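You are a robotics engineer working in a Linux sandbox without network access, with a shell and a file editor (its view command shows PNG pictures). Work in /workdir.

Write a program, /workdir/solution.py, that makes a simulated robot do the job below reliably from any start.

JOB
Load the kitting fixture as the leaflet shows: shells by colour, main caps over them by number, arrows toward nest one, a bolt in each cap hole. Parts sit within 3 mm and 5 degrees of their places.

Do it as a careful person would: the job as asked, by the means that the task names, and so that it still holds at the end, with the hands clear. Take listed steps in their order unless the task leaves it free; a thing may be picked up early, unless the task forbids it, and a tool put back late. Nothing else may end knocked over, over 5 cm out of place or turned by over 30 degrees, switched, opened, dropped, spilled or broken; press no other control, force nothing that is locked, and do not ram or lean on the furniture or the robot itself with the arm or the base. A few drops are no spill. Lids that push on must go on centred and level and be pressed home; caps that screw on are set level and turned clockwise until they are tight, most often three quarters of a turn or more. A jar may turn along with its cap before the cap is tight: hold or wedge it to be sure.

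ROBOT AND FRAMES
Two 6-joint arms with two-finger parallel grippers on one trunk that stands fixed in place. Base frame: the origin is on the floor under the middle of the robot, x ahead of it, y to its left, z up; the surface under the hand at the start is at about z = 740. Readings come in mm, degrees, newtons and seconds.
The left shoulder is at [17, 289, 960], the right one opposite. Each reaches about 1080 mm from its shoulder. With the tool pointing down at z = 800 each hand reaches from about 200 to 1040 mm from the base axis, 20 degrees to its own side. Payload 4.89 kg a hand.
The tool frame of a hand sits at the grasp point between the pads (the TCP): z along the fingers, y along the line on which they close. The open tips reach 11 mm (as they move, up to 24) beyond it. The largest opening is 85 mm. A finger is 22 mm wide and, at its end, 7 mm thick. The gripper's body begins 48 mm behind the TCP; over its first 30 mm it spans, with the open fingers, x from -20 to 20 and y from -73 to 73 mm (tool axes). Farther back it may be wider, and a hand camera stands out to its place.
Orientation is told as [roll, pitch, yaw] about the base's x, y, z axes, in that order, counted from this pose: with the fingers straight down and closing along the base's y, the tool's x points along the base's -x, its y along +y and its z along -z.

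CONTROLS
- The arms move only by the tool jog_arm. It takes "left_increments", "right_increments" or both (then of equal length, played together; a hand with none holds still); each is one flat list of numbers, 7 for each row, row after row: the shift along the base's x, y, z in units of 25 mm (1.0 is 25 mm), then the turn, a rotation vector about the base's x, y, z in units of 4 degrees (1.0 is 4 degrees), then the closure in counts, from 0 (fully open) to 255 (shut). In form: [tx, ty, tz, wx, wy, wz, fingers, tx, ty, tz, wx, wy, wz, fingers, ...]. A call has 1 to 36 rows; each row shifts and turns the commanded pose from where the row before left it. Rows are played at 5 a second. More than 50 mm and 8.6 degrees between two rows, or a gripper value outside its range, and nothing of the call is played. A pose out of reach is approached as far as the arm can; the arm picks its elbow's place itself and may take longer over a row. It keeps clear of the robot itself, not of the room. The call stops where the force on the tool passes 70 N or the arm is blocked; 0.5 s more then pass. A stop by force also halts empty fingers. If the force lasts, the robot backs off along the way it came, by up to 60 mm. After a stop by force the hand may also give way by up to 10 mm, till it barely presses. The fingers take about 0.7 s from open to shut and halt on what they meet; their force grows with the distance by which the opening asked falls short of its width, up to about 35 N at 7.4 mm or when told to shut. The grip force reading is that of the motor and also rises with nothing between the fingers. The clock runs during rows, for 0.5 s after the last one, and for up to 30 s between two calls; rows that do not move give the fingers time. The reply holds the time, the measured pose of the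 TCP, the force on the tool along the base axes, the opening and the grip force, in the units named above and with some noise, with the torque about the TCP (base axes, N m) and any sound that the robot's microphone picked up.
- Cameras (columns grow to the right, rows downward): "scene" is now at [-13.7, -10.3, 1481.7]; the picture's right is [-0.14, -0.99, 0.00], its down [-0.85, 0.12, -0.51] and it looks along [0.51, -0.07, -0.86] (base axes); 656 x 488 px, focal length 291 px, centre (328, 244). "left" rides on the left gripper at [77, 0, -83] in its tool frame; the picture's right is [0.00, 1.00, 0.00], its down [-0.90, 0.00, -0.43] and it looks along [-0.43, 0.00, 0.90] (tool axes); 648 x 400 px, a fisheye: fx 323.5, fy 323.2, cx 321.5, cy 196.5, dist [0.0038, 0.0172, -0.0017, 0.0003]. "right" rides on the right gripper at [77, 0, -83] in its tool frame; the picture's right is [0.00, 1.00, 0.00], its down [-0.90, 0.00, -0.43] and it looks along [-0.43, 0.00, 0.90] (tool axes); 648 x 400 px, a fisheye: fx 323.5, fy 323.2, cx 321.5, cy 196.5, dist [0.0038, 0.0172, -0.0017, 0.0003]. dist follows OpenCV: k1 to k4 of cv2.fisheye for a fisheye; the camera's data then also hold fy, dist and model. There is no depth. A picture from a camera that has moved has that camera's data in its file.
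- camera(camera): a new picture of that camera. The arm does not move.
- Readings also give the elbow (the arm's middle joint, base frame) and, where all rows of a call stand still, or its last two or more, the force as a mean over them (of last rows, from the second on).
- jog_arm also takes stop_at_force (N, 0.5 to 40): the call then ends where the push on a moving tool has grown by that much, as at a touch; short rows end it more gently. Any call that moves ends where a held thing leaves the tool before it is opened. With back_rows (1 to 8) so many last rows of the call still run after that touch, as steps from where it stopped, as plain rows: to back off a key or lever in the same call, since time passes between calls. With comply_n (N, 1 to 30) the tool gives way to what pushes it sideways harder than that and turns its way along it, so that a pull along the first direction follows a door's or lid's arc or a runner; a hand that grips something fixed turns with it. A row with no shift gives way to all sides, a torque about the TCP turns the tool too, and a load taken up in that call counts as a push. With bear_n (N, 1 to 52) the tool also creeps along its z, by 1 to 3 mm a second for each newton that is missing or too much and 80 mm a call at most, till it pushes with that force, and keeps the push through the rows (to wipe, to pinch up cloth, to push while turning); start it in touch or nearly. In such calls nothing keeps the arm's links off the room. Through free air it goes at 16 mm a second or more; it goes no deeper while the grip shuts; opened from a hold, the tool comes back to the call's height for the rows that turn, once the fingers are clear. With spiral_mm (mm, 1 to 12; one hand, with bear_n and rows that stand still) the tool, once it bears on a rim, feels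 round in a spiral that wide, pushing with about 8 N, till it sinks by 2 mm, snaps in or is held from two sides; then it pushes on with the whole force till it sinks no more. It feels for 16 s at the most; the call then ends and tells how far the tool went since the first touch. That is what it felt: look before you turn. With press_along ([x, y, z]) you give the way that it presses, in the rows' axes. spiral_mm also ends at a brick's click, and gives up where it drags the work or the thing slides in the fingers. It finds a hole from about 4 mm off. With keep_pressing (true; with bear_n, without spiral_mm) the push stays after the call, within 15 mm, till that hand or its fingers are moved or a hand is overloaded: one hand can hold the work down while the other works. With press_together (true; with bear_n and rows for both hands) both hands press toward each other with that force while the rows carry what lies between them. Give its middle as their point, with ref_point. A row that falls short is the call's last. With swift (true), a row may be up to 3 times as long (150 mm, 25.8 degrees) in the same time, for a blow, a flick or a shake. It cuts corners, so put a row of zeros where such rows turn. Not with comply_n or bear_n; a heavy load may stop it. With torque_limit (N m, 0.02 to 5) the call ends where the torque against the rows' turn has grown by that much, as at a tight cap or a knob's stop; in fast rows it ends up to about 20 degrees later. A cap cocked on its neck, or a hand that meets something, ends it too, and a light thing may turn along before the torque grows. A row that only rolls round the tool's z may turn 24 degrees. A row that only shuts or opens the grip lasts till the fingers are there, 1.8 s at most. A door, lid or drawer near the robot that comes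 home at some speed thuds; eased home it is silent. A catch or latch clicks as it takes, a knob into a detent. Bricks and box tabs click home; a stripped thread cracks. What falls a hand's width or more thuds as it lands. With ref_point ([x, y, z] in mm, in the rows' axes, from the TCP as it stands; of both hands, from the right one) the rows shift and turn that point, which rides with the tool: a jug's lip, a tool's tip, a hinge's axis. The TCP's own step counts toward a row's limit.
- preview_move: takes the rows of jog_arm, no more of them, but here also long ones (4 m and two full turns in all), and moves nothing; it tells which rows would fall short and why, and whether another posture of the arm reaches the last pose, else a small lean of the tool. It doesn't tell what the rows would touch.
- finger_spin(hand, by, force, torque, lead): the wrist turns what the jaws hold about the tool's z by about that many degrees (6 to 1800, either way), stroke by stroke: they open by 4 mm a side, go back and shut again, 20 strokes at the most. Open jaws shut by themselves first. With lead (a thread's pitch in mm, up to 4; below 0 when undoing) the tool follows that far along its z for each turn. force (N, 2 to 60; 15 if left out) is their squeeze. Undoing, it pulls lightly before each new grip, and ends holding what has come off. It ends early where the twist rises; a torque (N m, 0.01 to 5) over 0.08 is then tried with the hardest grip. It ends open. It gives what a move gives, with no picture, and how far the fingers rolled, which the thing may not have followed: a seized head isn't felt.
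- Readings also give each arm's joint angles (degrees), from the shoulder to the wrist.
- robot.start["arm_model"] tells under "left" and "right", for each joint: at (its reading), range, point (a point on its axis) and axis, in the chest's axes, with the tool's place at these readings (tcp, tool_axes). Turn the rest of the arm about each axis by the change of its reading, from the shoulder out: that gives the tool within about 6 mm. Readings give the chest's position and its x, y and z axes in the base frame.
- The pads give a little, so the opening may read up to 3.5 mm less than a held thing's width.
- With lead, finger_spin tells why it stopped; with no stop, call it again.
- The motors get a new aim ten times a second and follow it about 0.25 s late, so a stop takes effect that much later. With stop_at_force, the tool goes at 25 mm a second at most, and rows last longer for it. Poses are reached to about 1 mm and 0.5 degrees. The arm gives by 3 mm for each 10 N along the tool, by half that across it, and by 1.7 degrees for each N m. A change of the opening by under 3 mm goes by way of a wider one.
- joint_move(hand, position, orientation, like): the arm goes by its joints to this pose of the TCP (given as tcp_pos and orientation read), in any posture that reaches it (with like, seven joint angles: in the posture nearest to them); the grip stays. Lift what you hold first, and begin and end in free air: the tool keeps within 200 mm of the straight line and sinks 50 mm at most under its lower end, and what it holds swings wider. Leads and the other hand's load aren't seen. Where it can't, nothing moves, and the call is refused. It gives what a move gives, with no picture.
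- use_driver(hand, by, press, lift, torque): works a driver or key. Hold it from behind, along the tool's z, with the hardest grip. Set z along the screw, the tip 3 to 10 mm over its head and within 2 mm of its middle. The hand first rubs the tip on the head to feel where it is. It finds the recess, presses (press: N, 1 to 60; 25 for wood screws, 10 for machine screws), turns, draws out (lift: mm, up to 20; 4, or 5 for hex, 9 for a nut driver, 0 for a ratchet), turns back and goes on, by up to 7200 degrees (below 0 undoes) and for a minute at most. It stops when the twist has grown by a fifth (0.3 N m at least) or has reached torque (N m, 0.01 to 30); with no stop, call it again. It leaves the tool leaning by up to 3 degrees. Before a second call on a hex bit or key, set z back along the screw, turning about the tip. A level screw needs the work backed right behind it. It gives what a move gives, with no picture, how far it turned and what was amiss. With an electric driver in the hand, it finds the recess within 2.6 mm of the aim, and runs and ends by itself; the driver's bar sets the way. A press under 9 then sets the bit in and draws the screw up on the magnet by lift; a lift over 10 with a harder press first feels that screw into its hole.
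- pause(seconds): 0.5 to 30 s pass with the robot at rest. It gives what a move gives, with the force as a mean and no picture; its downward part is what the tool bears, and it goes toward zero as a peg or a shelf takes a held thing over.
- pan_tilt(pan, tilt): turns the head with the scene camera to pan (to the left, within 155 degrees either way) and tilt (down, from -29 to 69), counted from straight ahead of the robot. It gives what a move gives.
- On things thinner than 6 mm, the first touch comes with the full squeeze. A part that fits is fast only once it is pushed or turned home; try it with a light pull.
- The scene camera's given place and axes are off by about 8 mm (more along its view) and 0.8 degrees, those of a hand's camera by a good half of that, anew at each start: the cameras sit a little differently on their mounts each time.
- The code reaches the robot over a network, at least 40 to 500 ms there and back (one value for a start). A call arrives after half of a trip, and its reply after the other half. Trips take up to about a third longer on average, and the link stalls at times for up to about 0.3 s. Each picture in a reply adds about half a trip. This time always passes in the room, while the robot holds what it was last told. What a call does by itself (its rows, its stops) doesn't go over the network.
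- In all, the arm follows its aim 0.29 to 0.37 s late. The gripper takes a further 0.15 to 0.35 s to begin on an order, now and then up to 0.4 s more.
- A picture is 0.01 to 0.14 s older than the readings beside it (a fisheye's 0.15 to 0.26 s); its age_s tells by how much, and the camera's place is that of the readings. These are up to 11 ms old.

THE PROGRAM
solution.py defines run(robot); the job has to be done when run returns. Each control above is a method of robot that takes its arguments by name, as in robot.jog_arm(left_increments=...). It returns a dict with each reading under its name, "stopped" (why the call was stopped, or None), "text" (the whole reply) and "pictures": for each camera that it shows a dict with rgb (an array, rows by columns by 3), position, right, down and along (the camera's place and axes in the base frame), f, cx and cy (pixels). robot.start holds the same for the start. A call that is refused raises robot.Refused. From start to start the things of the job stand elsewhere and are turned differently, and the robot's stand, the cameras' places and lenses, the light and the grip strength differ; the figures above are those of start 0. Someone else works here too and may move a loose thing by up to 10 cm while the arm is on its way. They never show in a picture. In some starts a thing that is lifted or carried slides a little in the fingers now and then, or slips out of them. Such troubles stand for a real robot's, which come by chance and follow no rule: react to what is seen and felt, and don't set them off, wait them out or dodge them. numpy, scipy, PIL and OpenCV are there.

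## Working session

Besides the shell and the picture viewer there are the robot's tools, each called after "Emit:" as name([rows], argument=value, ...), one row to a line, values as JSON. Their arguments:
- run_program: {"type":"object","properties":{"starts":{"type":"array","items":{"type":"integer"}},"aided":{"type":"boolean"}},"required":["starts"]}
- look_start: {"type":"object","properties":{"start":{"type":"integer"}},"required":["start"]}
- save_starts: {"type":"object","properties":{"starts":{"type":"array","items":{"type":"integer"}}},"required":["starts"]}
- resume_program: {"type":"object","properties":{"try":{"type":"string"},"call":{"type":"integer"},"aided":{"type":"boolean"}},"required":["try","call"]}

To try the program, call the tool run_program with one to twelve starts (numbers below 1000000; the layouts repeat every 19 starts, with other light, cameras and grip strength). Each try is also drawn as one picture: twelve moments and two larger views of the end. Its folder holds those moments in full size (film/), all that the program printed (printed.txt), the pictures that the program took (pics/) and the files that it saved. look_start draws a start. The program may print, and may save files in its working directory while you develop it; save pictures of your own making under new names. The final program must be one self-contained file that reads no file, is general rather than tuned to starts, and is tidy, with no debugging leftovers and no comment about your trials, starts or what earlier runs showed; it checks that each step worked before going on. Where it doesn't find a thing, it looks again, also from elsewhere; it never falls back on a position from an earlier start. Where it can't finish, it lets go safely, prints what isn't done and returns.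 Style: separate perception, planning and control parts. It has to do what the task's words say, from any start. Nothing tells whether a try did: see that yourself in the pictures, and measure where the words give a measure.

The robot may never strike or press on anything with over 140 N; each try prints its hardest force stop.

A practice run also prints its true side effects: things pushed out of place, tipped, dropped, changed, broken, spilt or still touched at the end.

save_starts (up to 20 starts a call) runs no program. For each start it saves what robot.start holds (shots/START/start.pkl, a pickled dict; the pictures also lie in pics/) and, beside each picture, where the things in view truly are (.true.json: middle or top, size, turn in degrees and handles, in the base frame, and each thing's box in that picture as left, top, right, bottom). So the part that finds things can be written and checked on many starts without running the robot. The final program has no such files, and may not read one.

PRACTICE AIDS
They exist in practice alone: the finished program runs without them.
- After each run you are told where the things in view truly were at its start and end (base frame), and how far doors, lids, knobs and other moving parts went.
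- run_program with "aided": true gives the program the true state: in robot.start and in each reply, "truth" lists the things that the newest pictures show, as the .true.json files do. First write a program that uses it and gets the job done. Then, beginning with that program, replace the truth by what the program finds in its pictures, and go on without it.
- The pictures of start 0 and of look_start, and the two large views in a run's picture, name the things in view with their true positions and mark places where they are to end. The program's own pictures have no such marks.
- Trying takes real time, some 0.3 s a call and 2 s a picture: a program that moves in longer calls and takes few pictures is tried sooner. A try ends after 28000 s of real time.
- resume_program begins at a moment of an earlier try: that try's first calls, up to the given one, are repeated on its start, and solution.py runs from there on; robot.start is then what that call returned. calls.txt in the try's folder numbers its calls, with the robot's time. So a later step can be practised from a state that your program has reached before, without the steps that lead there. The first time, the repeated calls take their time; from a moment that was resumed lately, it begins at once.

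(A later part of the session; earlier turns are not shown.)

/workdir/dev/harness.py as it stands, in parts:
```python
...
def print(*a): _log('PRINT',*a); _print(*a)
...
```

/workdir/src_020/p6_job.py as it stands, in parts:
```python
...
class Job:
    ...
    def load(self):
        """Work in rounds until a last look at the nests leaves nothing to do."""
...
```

View /workdir/runs/020_start116/film.png

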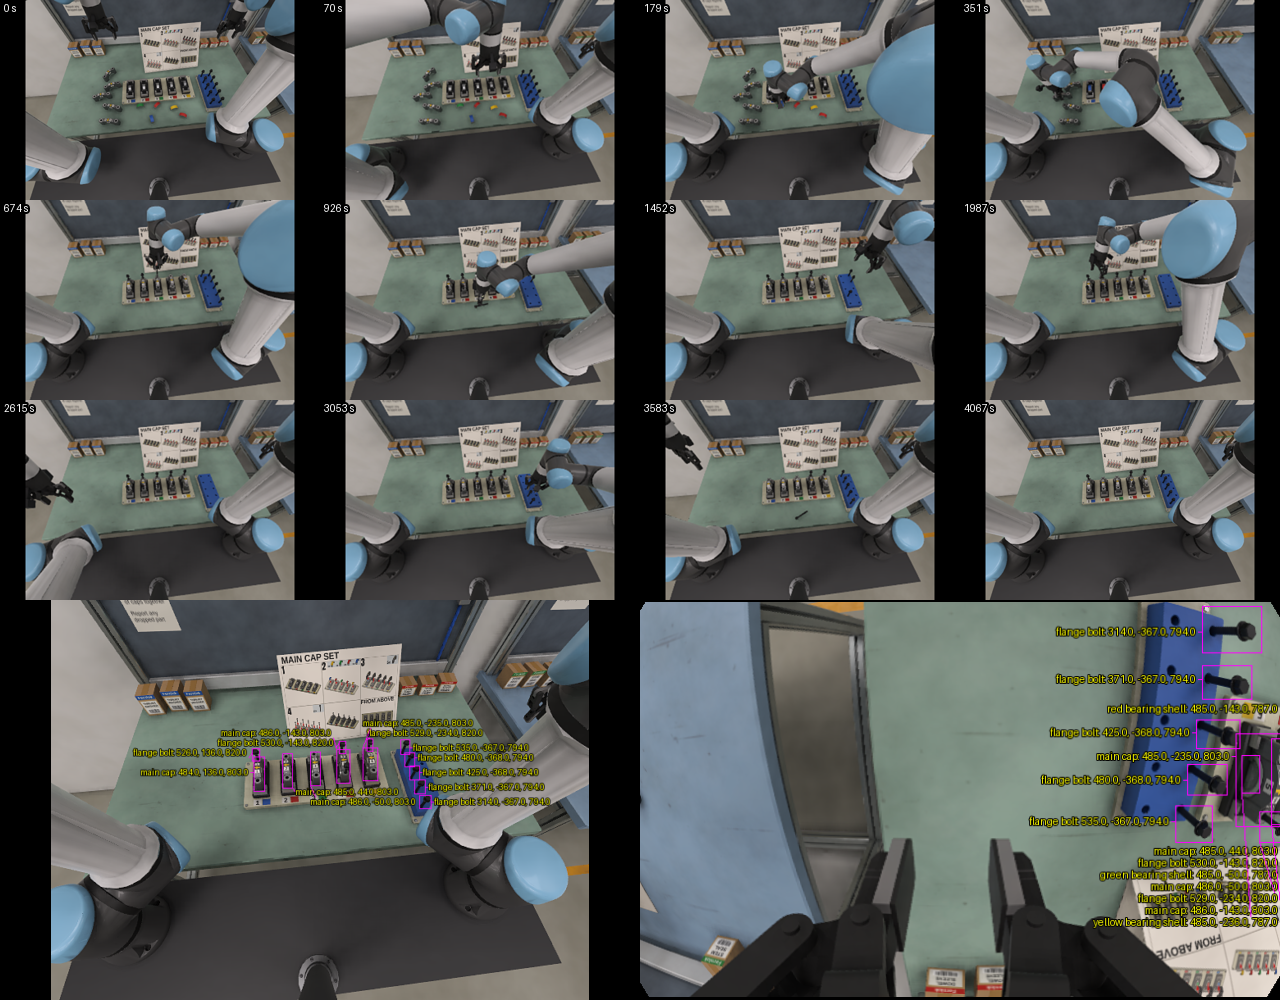

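```bash
cd /workdir; cat runs/020_start116/pics/120_*.json | head -c 900; echo; python - <<'E'
import glob,json,re
calls=[l.split() for l in open('runs/020_start116/calls.txt')]
cams=[(int(c[0]),float(c[1])) for c in calls if c[3]=='camera']
fs=sorted(f for f in glob.glob('runs/020_start116/pics/*.json') if not f.split('/')[-1].startswith('000'))
print(len(cams),len(fs),fs[:3],fs[-2:])
out=[]
for (n,t),f in zip(cams,fs):
    j=json.load(open(f))
    if 690<t<1250: out.append('%s c%d t%.0f %s'%(f.split('/')[-1][:-5],n,t,[round(x) for x in j['position']]))
print('\n'.join(out))
E
```

```text
511 511 ['runs/020_start116/pics/004_scene.json', 'runs/020_start116/pics/008_right.json', 'runs/020_start116/pics/012_right.json'] ['runs/020_start116/pics/994_right.json', 'runs/020_start116/pics/998_right.json']
1213_left c383 t694 [298, 242, 1117]
1216_left c386 t700 [499, 293, 1116]
1219_left c390 t706 [500, 549, 1117]
1222_left c393 t711 [299, 499, 1116]
1225_left c397 t720 [290, 207, 1117]
1228_left c400 t725 [479, 81, 1118]
1232_right c405 t732 [289, -49, 1118]
1235_right c411 t743 [381, -300, 1116]
1242_left c415 t747 [521, 284, 968]
1247_left c418 t752 [390, 178, 1096]
1250_left c421 t758 [451, 337, 1043]
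1254_left c424 t764 [451, 25, 1042]
1257_left c429 t772 [411, 120, 986]
125_right c433 t779 [408, 137, 964]
1260_left c437 t788 [580, -6, 934]
1264_left c440 t793 [566, 123, 991]
1268_left c445 t803 [385, 139, 982]
1271_left c448 t808 [495, 277, 941]
1275_left c453 t816 [482, 146, 960]
1279_left c457 t824 [477, 182, 1006]
1283_left c461 t832 [410, 420, 1116]
1286_left c464 t837 [208, 372, 1116]
1290_left c470 t848 [200, 79, 1116]
1293_left c473 t854 [389, -48, 1119]
1297_right c478 t862 [201, -180, 1116]
1300_right c482 t869 [288, -429, 1116]
1303_right c486 t877 [380, -557, 1115]
1306_right c494 t887 [289, -310, 1118]
130_right c497 t893 [304, 25, 918]
1310_left c501 t903 [479, -178, 1116]
1313_left c504 t912 [290, -51, 1116]
1316_left c507 t918 [299, 242, 1119]
1319_left c511 t929 [500, 293, 1115]
1322_left c516 t940 [500, 548, 1114]
1325_left c519 t946 [300, 500, 1117]
1328_left c523 t951 [288, 208, 1116]
1331_left c531 t964 [477, 81, 1118]
1335_right c534 t970 [291, -50, 1115]
1338_right c538 t980 [378, -300, 1117]
1342_right c541 t988 [407, 129, 1096]
1345_right c544 t994 [364, 294, 1044]
1350_right c548 t1004 [544, 34, 1042]
1353_right c551 t1009 [553, 17, 940]
1357_left c555 t1024 [555, 16, 939]
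135_right c558 t1030 [305, 26, 866]
1360_left c561 t1040 [468, 165, 965]
1363_left c564 t1044 [436, 272, 940]
1367_left c568 t1055 [489, 147, 960]
1371_left c571 t1059 [544, 294, 921]
1374_left c574 t1063 [369, 20, 974]
1377_left c577 t1067 [374, 101, 965]
1381_left c580 t1082 [474, 11, 991]
1384_left c584 t1096 [433, 341, 1117]
1387_left c588 t1110 [235, 290, 1114]
1390_left c591 t1114 [223, 4, 1117]
1393_left c594 t1118 [415, -128, 1117]
1397_right c597 t1122 [224, -259, 1116]
139_right c601 t1133 [306, 26, 912]
1400_right c604 t1137 [314, -508, 1116]
1403_right c607 t1145 [379, -557, 1117]
1406_right c610 t1149 [288, -308, 1117]
1410_left c614 t1160 [481, -177, 1117]
1414_left c617 t1164 [290, -48, 1115]
1417_left c620 t1168 [300, 239, 1117]
1420_left c623 t1172 [496, 295, 1117]
1423_left c628 t1202 [502, 545, 1116]
1426_left c632 t1209 [299, 499, 1116]
1429_left c636 t1216 [288, 208, 1117]
1432_left c639 t1221 [480, 79, 1116]
1436_right c642 t1227 [288, -49, 1115]
1439_right c645 t1232 [380, -302, 1117]
143_right c650 t1246 [409, 44, 940]cat: 'runs/020_start116/pics/120_*.json': No such file or directory
```

```bash
cd /workdir; md5sum solution.py dev/final_020.py; wc -l src/*.py; ls runs | tail -20
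```

```text
7a9a63422bcad48c103cf99aae2890a7  solution.py
7a9a63422bcad48c103cf99aae2890a7  dev/final_020.py
   109 src/p0_head.py
   471 src/p1_models.py
   374 src/p2_perception.py
   370 src/p3_recognition.py
   404 src/p4_planning.py
   161 src/p5_control.py
   610 src/p6_job.py
  2499 total
018_start104
018_start105
018_start106
018_start107
019_start108
019_start109
019_start110
019_start111
019_start112
019_start113
019_start114
019_start115
020_start116
020_start117
020_start118
020_start119
020_start120
020_start121
020_start122
020_start123
```

```bash
cd /workdir; cat src/p6_job.py
```

```text
# ======================================================================================
# The job
# ======================================================================================

# Views as (azimuth, slant, distance); those for calibration with a place along the row of patches.
CALIBRATION_VIEWS = [(150, (0, 25, 220)), (150, (-80, 30, 190)), (50, (-130, 15, 210)), (50, (-60, 5, 130)),
                     (-40, (0, 20, 400)), (-130, (20, 45, 190)), (-130, (75, 25, 170))]
WIDE_VIEWS = [(0, 15, 340), (-80, 30, 320), (80, 30, 320)]
CLOSE_VIEWS = [(0, 25, 200), (-100, 30, 200), (100, 30, 200), (180, 20, 200)]
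# Where to try next, beside the measured place, when a part does not go in.
PROBES = [(0, 0, 0), (0, 0, 0), (1.5, 0, 0), (-1.5, 0, 0), (0, 1.5, 0), (0, -1.5, 0)]


def middle_of(part, pose=None):
    return apply(part.pose if pose is None else pose, part.shape.middle)


class Job:
    """The steps of the work, each with its check.

    `in_hand` is the part that the working hand holds and `held` its pose in the tool frame;
    `misreading` is what the hand's camera adds to that pose when it looks at the part.
    """

    # How often a part is worked on in a round at the most; it is sought a few times more, so that its place is known.
    ROUNDS, HANDLINGS, SEARCHES = 4, 14, 17
    TIME_LIMIT = 4000

    def __init__(self, robot):
        self.rig, self.world = Rig(robot), World()
        self.planner = Planner(self.world, [hand.arm for hand in self.rig.hands.values()])
        self.hand = self.rig.hands["left"]
        self.asides = cycle((0, -35, 0, 35))
        self.in_hand = self.held = self.misreading = None

    # ---- getting about

    def path_to(self, hand, pose, opening=FULLY_OPEN):
        return self.planner.path(hand.arm, hand.tool, pose, (int(hand.opening), int(opening)))

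    def park(self, hand):
        if apart(hand.tool, hand.arm.parked)[0] > 10:
            path = self.path_to(hand, hand.arm.parked)
            hand.follow(path or [shifted(hand.tool, 100 * Z), hand.arm.parked])

    def use(self, arm):
        """Work with this arm from now on; the other one gets out of its way."""
        if arm is not self.hand.arm:
            self.park(self.hand)
            self.hand = self.rig.hands[arm.side]

    def travel(self, pose, opening=FULLY_OPEN):
        """Take the empty hand to a pose; False if the arm cannot."""
        path = self.path_to(self.hand, pose, opening)
        if path is None or not self.hand.can_follow(path):
            return False
        self.hand.opening = opening
        self.hand.follow(path)
        return True

    def look(self):
        """A picture from the empty working hand."""
        view = self.rig.picture(self.hand.side)
        self.note_absent(view)
        return view

    def look_at_load(self):
        """Take a picture, and update how the held part sits in the fingers. Returns the picture, and
        whether the part was made out well."""
        view, part, tool, before = self.rig.picture(self.hand.side), self.in_hand, self.hand.tool, self.held
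        seen = find_in_hand(view, self.world, part, tool, before @ self.misreading)
        if seen.is_likely:
            self.held = inverse(tool) @ seen.pose @ inverse(self.misreading)
        view.grippers.append((part.shape, tool @ self.held, ANY))
        self.note_absent(view)
        return view, seen.traced > (0.55 if apart(before, self.held)[0] > 6 else 0.4)

    def note_absent(self, view):
        """Parts that are plainly not where they were count as lost."""
        prepare([view], self.world)
        for part in [] if self.lost_parts() else self.world.parts:
            if part.pose is not None and np.linalg.norm(middle_of(part) - view.pose[:3, 3]) < 380:
                seen = Sighting([view], part.shape, part.pose)
                if seen.area > 500 and seen.shown > 0.6 and seen.suits < 0.35:
                    part.lose()

    def look_at(self, target, wishes, enough=None, arms=None, marks=None):
        """Pictures of a point from the wished sides, as far as the hands can get there."""
        views = []
        for arm in arms or sorted(self.planner.arms, key=lambda arm: arm is not self.hand.arm):
            for wish in wishes:
                pose = self.planner.viewpoint(arm, np.asarray(target, float), wish, marks)
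                if pose is not None and len(views) < (enough or len(wishes)):
                    self.use(arm)
                    if self.travel(pose):
                        views.append(self.look())
            if len(views) >= min(2, enough or len(wishes)):
                break
        return views

    # ---- learning the station

    def clear_the_view(self):
        for hand in self.rig.hands.values():
            high = max(hand.tool[2, 3], 1060)
            over_park = frame((*hand.arm.parked[:2, 3], high), FINGERS_DOWN)
            hand.follow([shifted(hand.tool, (high - hand.tool[2, 3]) * Z), over_park, hand.arm.parked])

    def locate_station(self):
        pan, tilt = self.rig.readings["head pan, tilt"]
        for aside, up in ((0, 0), (0, 10), (20, 0), (-20, 0)):
            if aside or up:
                self.rig.turn_head(pan + aside, tilt - up)
            view = self.rig.picture("scene")
            if find_station(view, self.world):
                self.world.set_bench(find_bench([view], self.world))
                return view
        raise GiveUp("the fixture, the bolt rack and the leaflet were not all found")

    def calibrate_cameras(self):
        """Look at the fixture's patches from many sides with each hand."""
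        world, views = self.world, []
        for aside in (0, 40):
            for arm, (along, wish) in product(self.planner.arms[::-1], CALIBRATION_VIEWS):
                target = apply(world.fixture, (-80, arm.sign * (along + aside), PLATE_TOP))
                views += self.look_at(target, [wish], arms=[arm])
            pose, share = calibrate(views, world)
            balance_on_labels(views, pose)
            world.fixed["fixture"] = (world.fixed["fixture"][0], pose, None)
            prepare(views, world)
            world.colours = read_colours(views, pose)
            if share > 0.75 and None not in world.colours:
                world.fixed["fixture"] = (fixture_shape(world.colours), pose, None)
                world.digits = read_digits(views, pose)
                return
        raise GiveUp("the fixture's patches could not be made out")

    def survey(self, azimuth=0):
        """Pictures from high up that together show the work area."""
        views, distance = [], 400
        places = [(60, 470), (-140, 420), (-150, 130), (40, 0), (-150, -130), (-60, -380)]
        for x, y in places if self.hand.side == "left" else places[::-1]:
            arms = sorted(self.planner.arms, key=lambda arm: -arm.sign * (y + 1))
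            views += self.look_at(apply(self.world.fixture, (x, y, 0)), [(azimuth, 20, distance)], arms=arms)
        return views

    def find_parts(self, scene):
        world, views = self.world, self.survey()
        for name in ("rack", "leaflet"):
            refine_fixed(views, world, name)
        world.set_bench(find_bench([scene, *views], world))
        cap, bolt = cap_shape(), bolt_shape()
        world.parts = [Part(SHELL, shell_shape(colour), colour) for colour in world.colours]
        world.parts += [Part(CAP, cap) for _ in NEST_Y] + [Part(BOLT, bolt) for _ in RACK_HOLES]
        for part, hole in zip(world.of_kind(BOLT), world.rack_holes()):
            part.pose = settled(part, hole)
        for azimuth in (70, -70, None):
            for part in world.parts:
                if part.pose is None:
                    seen = find_upright(views, world, part)
                    part.pose = settled(part, seen.pose) if seen else None
            if azimuth is None or all(part.pose is not None for part in world.parts):
                break
            views = self.survey(azimuth)
        for part in world.parts:
            if part.pose is None:
                part.lose(world.fixture[:3, 3])
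                self.find(part)

    def number_caps(self):
        """Read each cap from close by, again from other sides until the numbers are clear."""
        caps = self.world.of_kind(CAP)
        scores, views, unclear = np.zeros((5, 5)), [[] for _ in caps], range(5)
        for first in range(3):
            for i in unclear:
                if caps[i].pose is None:
                    self.find(caps[i])
                wishes = [(azimuth, 15, 170) for azimuth in np.roll((0, -90, 90), first)]
                views[i] = views[i][-1:] + self.look_at(middle_of(caps[i]), wishes, enough=1)
                if self.confirm(caps[i], views[i], (4, 4, 0.5, 0.5, 0.5, 5)):
                    caps[i].pose, scores[i] = read_cap(views[i], self.world, caps[i].pose)
            numbers = linear_sum_assignment(-scores)[1]
            unclear = [i for i in range(5) if scores[i].argmax() != numbers[i] or scores[i].max() < 0.6]
            if not unclear:
                break
        if len(unclear) > 1:
            raise GiveUp("the caps' numbers could not be read")
        for cap, number in zip(caps, numbers):
            cap.label = int(number) + 1

    # ---- keeping track of the parts

    def lost_parts(self):
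        return [part for part in self.world.parts
                if part.pose is None and part is not self.in_hand and part.attempts < self.SEARCHES]

    def confirm(self, part, views, spread, trusting=False):
        """Update a part's pose from pictures; if it is not about where it was, it is lost.

        When `trusting`, it keeps its pose unless the pictures speak against that.
        A seated part is measured from its seat, so that small errors cannot pile up.
        """
        if part.pose is not None and views:
            free = (1, 1, 0, 0, 0, 1) if part.lies_flat else np.ones(6)
            seat = self.world.seat_taken_by(part)
            seen = track(views, self.world, part, part.pose if seat is None else seat, np.multiply(spread, free))
            if seen.is_good:
                part.pose = settled(part, seen.pose)
                return True
            if trusting and (seen.suits > 0.4 or seen.shown < 0.3):
                return True
            part.lose()
        return False

    def search(self, part, views, centre, within, close):
        """Seek a part in pictures, and go for a closer look; the sighting, or None, and the pictures of it."""
        self.drop_missing(views)
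        seen = find_fallen(views, self.world, part, centre, within)
        if seen:
            near, marks = middle_of(part, seen.pose), apply(seen.pose, part.shape.points[part.shape.probes(30)[0]])
            views.sort(key=lambda view: -Sighting([view], part.shape, seen.pose).area)
            views = views[:2] + self.look_at(near, close, enough=3, marks=marks)
            seen = find_fallen(views, self.world, part, near, 60, [seen.pose])
        return seen, views

    def trust(self, part, seen):
        """How sure a sighting is. Among the fixture's own shapes, only one in a seat is hard to mistake."""
        seated = any(sits_at(part, seen.pose, seat) for seat in self.world.seats(part))
        return seen.weight + 15 * (seated or not self.world.is_over_fixture(middle_of(part, seen.pose)))

    def find(self, part):
        """Search for a lost part: first round where it was, then all over the bench.

        A faint sighting is taken only if no other picture shows a better one.
        """
        centre, aside, findings = np.array([*part.last_seen[:2], BENCH_Z + 25]), next(self.asides), []
        wide, close = (np.add(wishes, (aside, 0, 0)) for wishes in (WIDE_VIEWS, CLOSE_VIEWS))
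        searches = [(lambda: self.look_at(centre, wide), 260), (lambda: self.look_at(centre, close), 150),
                    (lambda: self.survey(aside), 2000), (lambda: self.survey(70) + self.survey(-70), 2000)]
        for pictures, within in searches:
            seen, views = self.search(part, pictures(), centre, within, close)
            if seen:
                findings.append((seen, views))
                if self.trust(part, seen) > 25:
                    break
        if not findings:
            part.attempts += 8
            raise Setback("it was not found")
        seen, views = max(findings, key=lambda finding: self.trust(part, finding[0]))
        part.pose = settled(part, seen.pose)
        self.check_number(part, views)
        self.check_neighbours(part, views)

    def drop_missing(self, views):
        """A part that has fallen may have knocked another away; that one counts as lost too."""
        for part in self.world.parts:
            if part.pose is not None and not self.world.is_seated(part):
                prepare(views, self.world, part)
                seen = Sighting(views, part.shape, part.pose)
                if seen.area > 1000 and seen.shown > 0.5 and seen.suits < 0.6 and seen.traced < 0.35:
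                    part.lose()

    def check_neighbours(self, part, views):
        """Measure anew the parts round one that has fallen."""
        for other in self.world.parts:
            if other is part or other.pose is None:
                continue
            if np.linalg.norm(middle_of(other) - middle_of(part)) < 130:
                prepare(views, self.world, other)
                seen = Sighting(views, other.shape, other.pose)
                if seen.area > 1000 and seen.shown > 0.4:
                    self.confirm(other, views, (1, 1, 0.3, 1.5, 1.5, 1.5))

    def check_number(self, part, views):
        """Turn a cap's pose by its arrow, and trade numbers with another cap if its labels clearly say so."""
        if part.kind is CAP:
            part.pose, scores = read_cap(views, self.world, part.pose)
            number = int(scores.argmax()) + 1
            if part.label and scores.max() > max(0.75, scores[part.label - 1] + 0.15):
                other = next(cap for cap in self.world.of_kind(CAP) if cap.label == number)
                other.label, part.label = part.label, number

    # ---- picking up

    def choose_transfer(self, part):
        """The cheapest way to take a part to its seat, or a step nearer, that the arm can follow."""
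        tools = {side: hand.tool for side, hand in self.rig.hands.items()}
        for options in self.planner.transfers(part, tools, self.hand.arm):
            refused, untried = [], (option for option in options if not part.was_missed_from(option[0].pick))
            for plan, release in islice(untried, 400):
                place = release.tool(inverse(plan.grasp))
                known = any(arm is plan.arm and max(*apart(pick, plan.pick), *apart(end, place)) < 12
                            for arm, pick, end in refused)
                if len(refused) < 8 and not known:
                    self.use(plan.arm)
                    there = self.path_to(self.hand, self.over(part, plan, 45), plan.opening)
                    onward = self.planner.path(plan.arm, plan.pick, shifted(place, 70 * Z), (int(plan.width),))
                    if there and onward and self.hand.can_follow([*there, plan.pick]) \
                            and self.hand.can_follow([*there, *onward, place]):
                        return plan
                    refused.append((plan.arm, plan.pick, place))
        return None

    @staticmethod
    def over(part, plan, room):
        """The pose on the way down to a pick at which the finger tips are `room` over the part."""
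        closing = plan.pick[:3, 1]
        top = apply(part.pose, part.shape.corners)[:, 2].max()
        depth = top - apply(plan.pick, hand_points(plan.opening))[:, 2].min()
        return shifted(plan.pick, unit(Z - closing[2] * closing) * (min(depth, 70) + room))

    @staticmethod
    def miss(part, pick, reason):
        part.misses.append(pick)
        if part.pose is not None:
            part.lose()
        raise Setback(reason)

    def pick_up(self, part, plan):
        """Go over a part, see exactly where it is, and close the fingers on it."""
        hand = self.hand
        if not self.travel(self.over(part, plan, 45), plan.opening):
            raise Setback("the arm cannot get over it")
        view = self.look()
        if not self.confirm(part, [view], (3, 3, 0.7, 2, 2, 5)):
            self.miss(part, plan.pick, "it is not where it was")
        before = part.pose
        self.check_number(part, [view])
        if apart(before, part.pose)[1] > 90:
            raise Setback("its arrow points the other way")
        plan.aim_at(part)
        if not hand.settle_at(self.over(part, plan, 6), 1) or hand.feel_to(plan.pick, 10) > 4:
            self.miss(part, plan.pick, "the fingers met something on the way down")
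        view = self.look()
        if not self.confirm(part, [view], (2, 2, 0.3, 1, 1, 3), trusting=True):
            self.miss(part, plan.pick, "it is no longer between the fingers")
        self.misreading = frame()
        if part.kind is not BOLT:
            self.misreading = inverse(part.pose) @ fit_in_hand(view, part, hand.tool, part.pose)
        plan.aim_at(part)
        error = inverse(hand.tool) @ plan.pick
        if np.linalg.norm(error[:3, 3]) > 9:
            raise Setback("it has moved")
        if not hand.close_on(plan.width):
            self.miss(part, plan.pick, "the fingers did not get hold of it")
        self.held = nudge(np.r_[error[:3, 3] * (1, 0, 1), turn_of(error[:3, :3]) * Y]) @ inverse(plan.grasp)
        self.in_hand, part.misses = part, []
        part.lose()

    def push_free(self, part, anyhow=False):
        """Push a part gently to where it has more room, or `anyhow` so that it lies otherwise; False
        if there is no way to."""
        untried = (push for push in self.planner.pushes(part, anyhow) if not part.was_missed_from(push[1]))
        for arm, start, end in islice(untried, 12):
            self.use(arm)
            hand, above = self.hand, shifted(start, 40 * Z)
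            there = self.path_to(hand, above, 0)
            if there and hand.can_follow([*there, start, end, shifted(end, 70 * Z)]) and self.travel(above, 0):
                part.misses.append(start)
                if hand.settle_at(above, 1) and hand.feel_to(start, 8) < 3:
                    hand.feel_to(end, 15)
                part.lose(middle_of(part) + (hand.tool[:3, 3] - start[:3, 3]) * (1, 1, 0))
                self.back_off()
                return True
        return False

    # ---- putting down

    def carrying_path(self, part, end, room=14):
        """The way for the held part; it is low, unless a lost part may lie in it."""
        hand, load = self.hand, apply(self.held, part.shape.solid[::4])
        return self.planner.path(hand.arm, hand.tool, end, (int(hand.gap),), load, 74 if self.lost_parts() else room)

    def choose_release(self, part):
        """Where to put the held part, and the path to a pose just over that."""
        hand = self.hand
        for options in self.planner.releases_of_held(part, hand.arm, hand.tool, self.held, hand.held_width):
            for release in islice(options, 0, 24, 2):
                path = self.carrying_path(part, release.tool(self.held, release.entry))
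                place = release.tool(self.held)
                if path and hand.can_follow([*path, place, shifted(place, 70 * Z)]):
                    return release, path[:-1]
        raise Setback("no place to put it down can be reached")

    def carry(self, part):
        """Carry the part to just over its place, checking the hold before the last stretch and at the end."""
        hand = self.hand
        release, path = self.choose_release(part)
        far = [i for i, pose in enumerate(path) if np.linalg.norm(pose[:2, 3] - path[-1][:2, 3]) > 150]
        hand.follow(path[:max(far, default=0) + 1], 25)
        self.look_at_load()
        for _ in range(3):
            release, path = self.choose_release(part)
            hand.follow(path, 25)
            view, made_out = self.look_at_load()
            wanted = release.tool(self.held)
            if (np.linalg.norm(wanted[:2, 3] - hand.tool[:2, 3]) < 8 and apart(wanted, hand.tool)[1] < 8
                    and self.planner.has_room(wanted, hand.held_width)):
                break
        if part.kind is BOLT and not release.on_bench:
            if not made_out:
                raise Setback("it cannot be made out in the fingers")
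            self.aim_at_hole(release, view)
        return release

    def aim_at_hole(self, release, view):
        """Measure the cap under a bolt once more, in the picture that shows the bolt over it."""
        for cap in self.world.of_kind(CAP):
            if self.world.is_seated(cap) and apart(cap.pose, release.seat)[0] < HOLE_X + 5:
                seen = track([view], self.world, cap, cap.pose, (0.7, 0.7, 0.1, 0.2, 0.2, 0.5))
                if seen.is_good:
                    mouth = apply(inverse(cap.pose) @ release.seat, HOLE_TOP * Z)
                    release.seat = shifted(release.seat, (apply(seen.pose, mouth) - apply(cap.pose, mouth)) * (1, 1, 0))

    def insert(self, part, release, aside):
        """Lower the held part into its place; True if it is deep enough to be let go."""
        hand, home = self.hand, shifted(release.tool(self.held, -1), aside)
        if not hand.settle_at(shifted(release.tool(self.held, release.entry), aside)):
            return release.on_bench
        short = hand.feel_to(home, part.kind.push)
        if release.on_bench:
            return True
        if part.kind is BOLT:
            return self.check_bolt(release) and short < release.slack
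        if short > release.slack:
            hand.feel_for_hole(-Z)
            short = hand.feel_to(home, part.kind.push)
        return short < release.slack

    def check_bolt(self, release):
        """Whether the held bolt is in line with its hole. If its tip stands on the face round the hole,
        the height of that face tells by how much the pictures misread its distance."""
        eye, tool = self.look_at_load()[0].pose[:3, 3], self.hand.tool
        tip, reading = (tool @ self.held)[:3, 3], self.held @ self.misreading
        over_face = tip[2] - self.world.terrain().at(release.seat[:3, 3], 6)
        if abs(over_face) < 7:
            self.held = inverse(tool) @ shifted(tool @ self.held, (tip - eye) * over_face / (eye[2] - tip[2]))
            self.misreading = inverse(self.held) @ reading
        return np.linalg.norm((tip - release.seat[:3, 3])[:2]) < 10

    def put_down(self, part):
        """Bring the held part home, let go, and see where it is."""
        for aside in PROBES:
            release = self.carry(part)
            if self.insert(part, release, aside):
                break
        else:
            part.attempts += 2
            raise Blocked("it does not go into its place")
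        self.hand.set_fingers(release.opening)
        self.in_hand, part.pose = None, release.seat
        part.laid_at.append(middle_of(part))
        self.back_off()
        view = self.look()
        if self.confirm(part, [view], (2, 2, 0.3, 3, 3, 3)) and sits_at(part, part.pose, release.seat):
            self.check_number(part, [view])
        else:
            part.lose(middle_of(part, release.seat))

    def back_off(self):
        rise = min(70, BENCH_Z + 220 - self.hand.tool[2, 3])
        if rise > 0:
            self.hand.follow([shifted(self.hand.tool, rise * Z)], 25)

    def get_clear(self):
        """Lift the hand; where the robot is in its own way, first move gently out toward the arm's side."""
        for _ in range(4):
            hand = self.hand
            if hand.can_follow([shifted(hand.tool, rise * Z) for rise in (35, 70)]):
                return self.back_off()
            outward = hand.arm.parked[:3, 3] * (1, 0.3, 0) + 150 * X - hand.tool[:3, 3] * (1, 1, 0)
            hand.feel_to(shifted(hand.tool, 40 * unit(outward)), 8)

    def carry_aside(self):
        """Take what the hand still holds over a free spot."""
        hand, part = self.hand, self.in_hand
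        if part and hand.is_pinching:
            here = middle_of(part, hand.tool @ self.held)
            for spot in self.planner.free_spots(part, here):
                path = self.carrying_path(part, shifted(hand.tool, (spot - here) * (1, 1, 0)), 35)
                if path and hand.can_follow(path):
                    hand.follow(path, 25)
                    return

    def lower_load(self):
        hand, part = self.hand, self.in_hand
        if part and hand.is_pinching:
            fall = self.world.terrain().clearance(hand.tool @ self.held, part.shape.corners, 0)
            hand.feel_to(shifted(hand.tool, -(fall + 3) * Z), 6)

    def let_go(self):
        hand, part, self.in_hand = self.hand, self.in_hand, None
        if part:
            part.lose(middle_of(part, hand.tool @ self.held))
        if hand.opening == 0:
            hand.set_fingers(min(hand.gap + 15, FULLY_OPEN))

    def recover(self):
        """After a setback, end with an empty hand that is clear of everything."""
        for step in (self.carry_aside, self.lower_load, self.let_go, self.get_clear):
            with suppress(Setback):
                step()

    # ---- the order of the work

    def next_part(self):
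        """A lost part, else the topmost that lies askew on the fixture, else the next in the leaflet's order."""
        world = self.world
        if self.lost_parts():
            return self.lost_parts()[0]
        waiting = [part for part in world.parts
                   if part.pose is not None and not world.is_seated(part) and part.attempts < self.HANDLINGS]
        askew = [part for part in waiting if world.is_over_fixture(middle_of(part))]
        if askew:
            return max(askew, key=lambda part: middle_of(part)[2])
        due = [part for part in waiting if world.vacant(world.ready_seats(part), part)]
        return min(due, default=None, key=lambda part: (
            (SHELL, CAP, BOLT).index(part.kind), not part.attempts, -part.label if part.kind is CAP else 0))

    def inspect(self):
        """Look at each nest, and measure anew what can be seen in it."""
        for index in range(len(NEST_Y)):
            target = apply(self.world.nest(index), 55 * Z)
            views = self.look_at(target, [(azimuth, 30, 210) for azimuth in (40, -40, 0)], enough=1)
            parts = self.world.in_nest(index)
            capped = any(part.kind is CAP for part in parts)
            for part in parts:
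                if not (capped and part.kind is SHELL) and self.confirm(part, views, (1, 1, 0.3, 1.5, 1.5, 1.5)):
                    self.check_number(part, views)

    def move(self, part):
        """Take a part to its seat or a step nearer; False if there is no way to grip it."""
        plan = self.choose_transfer(part)
        if plan:
            self.pick_up(part, plan)
            self.put_down(part)
        return plan is not None

    def make_room(self, part):
        """Take the nearest of the seated bolts round a part back to the rack; False if there is none."""
        distances = {bolt: np.linalg.norm((middle_of(bolt) - middle_of(part))[:2])
                     for bolt in self.world.of_kind(BOLT) if self.world.is_seated(bolt)}
        bolt = min(distances, key=distances.get, default=None)
        if bolt is None or distances[bolt] > 120:
            return False
        bolt.in_the_way = True
        try:
            return self.move(bolt)
        finally:
            bolt.in_the_way = False

    def advance(self, part):
        """Move a part on. After two misses, or where there is no grip, push it free or make room for it."""
        if len(part.misses) % 3 == 2 and self.push_free(part):
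            return
        if not (self.move(part) or self.push_free(part) or self.make_room(part) or self.push_free(part, anyhow=True)):
            part.lose()
            part.attempts += 3
            raise Setback("no way to grip it was found")

    def work_on(self, part):
        if self.rig.readings["clock"] > self.TIME_LIMIT:
            raise GiveUp("the job takes too long")
        part.attempts += 1
        try:
            if part.pose is None:
                self.find(part)
            else:
                self.advance(part)
        except Setback as setback:
            print(f"{part}: {setback}")
            self.recover()
            if isinstance(setback, Blocked):
                self.inspect()

    def load(self):
        """Work in rounds until a last look at the nests leaves nothing to do."""
        for _ in range(self.ROUNDS):
            for part in self.world.parts:
                part.attempts = 0
            while self.next_part():
                while part := self.next_part():
                    self.work_on(part)
                self.inspect()

    def report(self):
        undone = [str(part) for part in self.world.parts if not self.world.is_seated(part)]
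        if undone or not self.world.parts:
            print("Not in place:", ", ".join(undone) or "any part")
        else:
            print("The fixture is loaded.")

    def run(self):
        try:
            self.clear_the_view()
            scene = self.locate_station()
            self.calibrate_cameras()
            self.find_parts(scene)
            self.number_caps()
            self.load()
        except (GiveUp, Setback) as reason:
            print(f"Stopped: {reason}")
            self.recover()
        with suppress(Setback):
            self.park(self.hand)
        self.report()


def run(robot):
    Job(robot).run()
```

```bash
cd /workdir; ls runs/020_start116; cat runs/020_start116/printed.txt; grep -n -i "stop\|left the\|slip" runs/020_start116/calls.txt | head -30; awk 'NR<6' runs/020_start116/calls.txt | cut -c1-200; ls runs/020_start116/pics | head
```

```text
calls.txt
film
film.png
pics
printed.txt
solution.py
bolt: it slipped out of the fingers
bolt: it slipped out of the fingers
bolt: no way to grip it was found
bolt: no way to grip it was found
bolt: it is not where it was
bolt: it was not found
bolt: it slipped out of the fingers
bolt: no way to grip it was found
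bolt: it was not found
Stopped: the job takes too long
Not in place: bolt, bolt, bolt, bolt, bolt, bolt
1 4.0 s jog_arm
2 7.6 s jog_arm
3 7.7 s camera
4 9.3 s preview_move
5 13.8 s jog_arm
000_left.json
000_left.png
000_right.json
000_right.png
000_scene.json
000_scene.png
004_scene.json
004_scene.png
008_right.json
008_right.png
```

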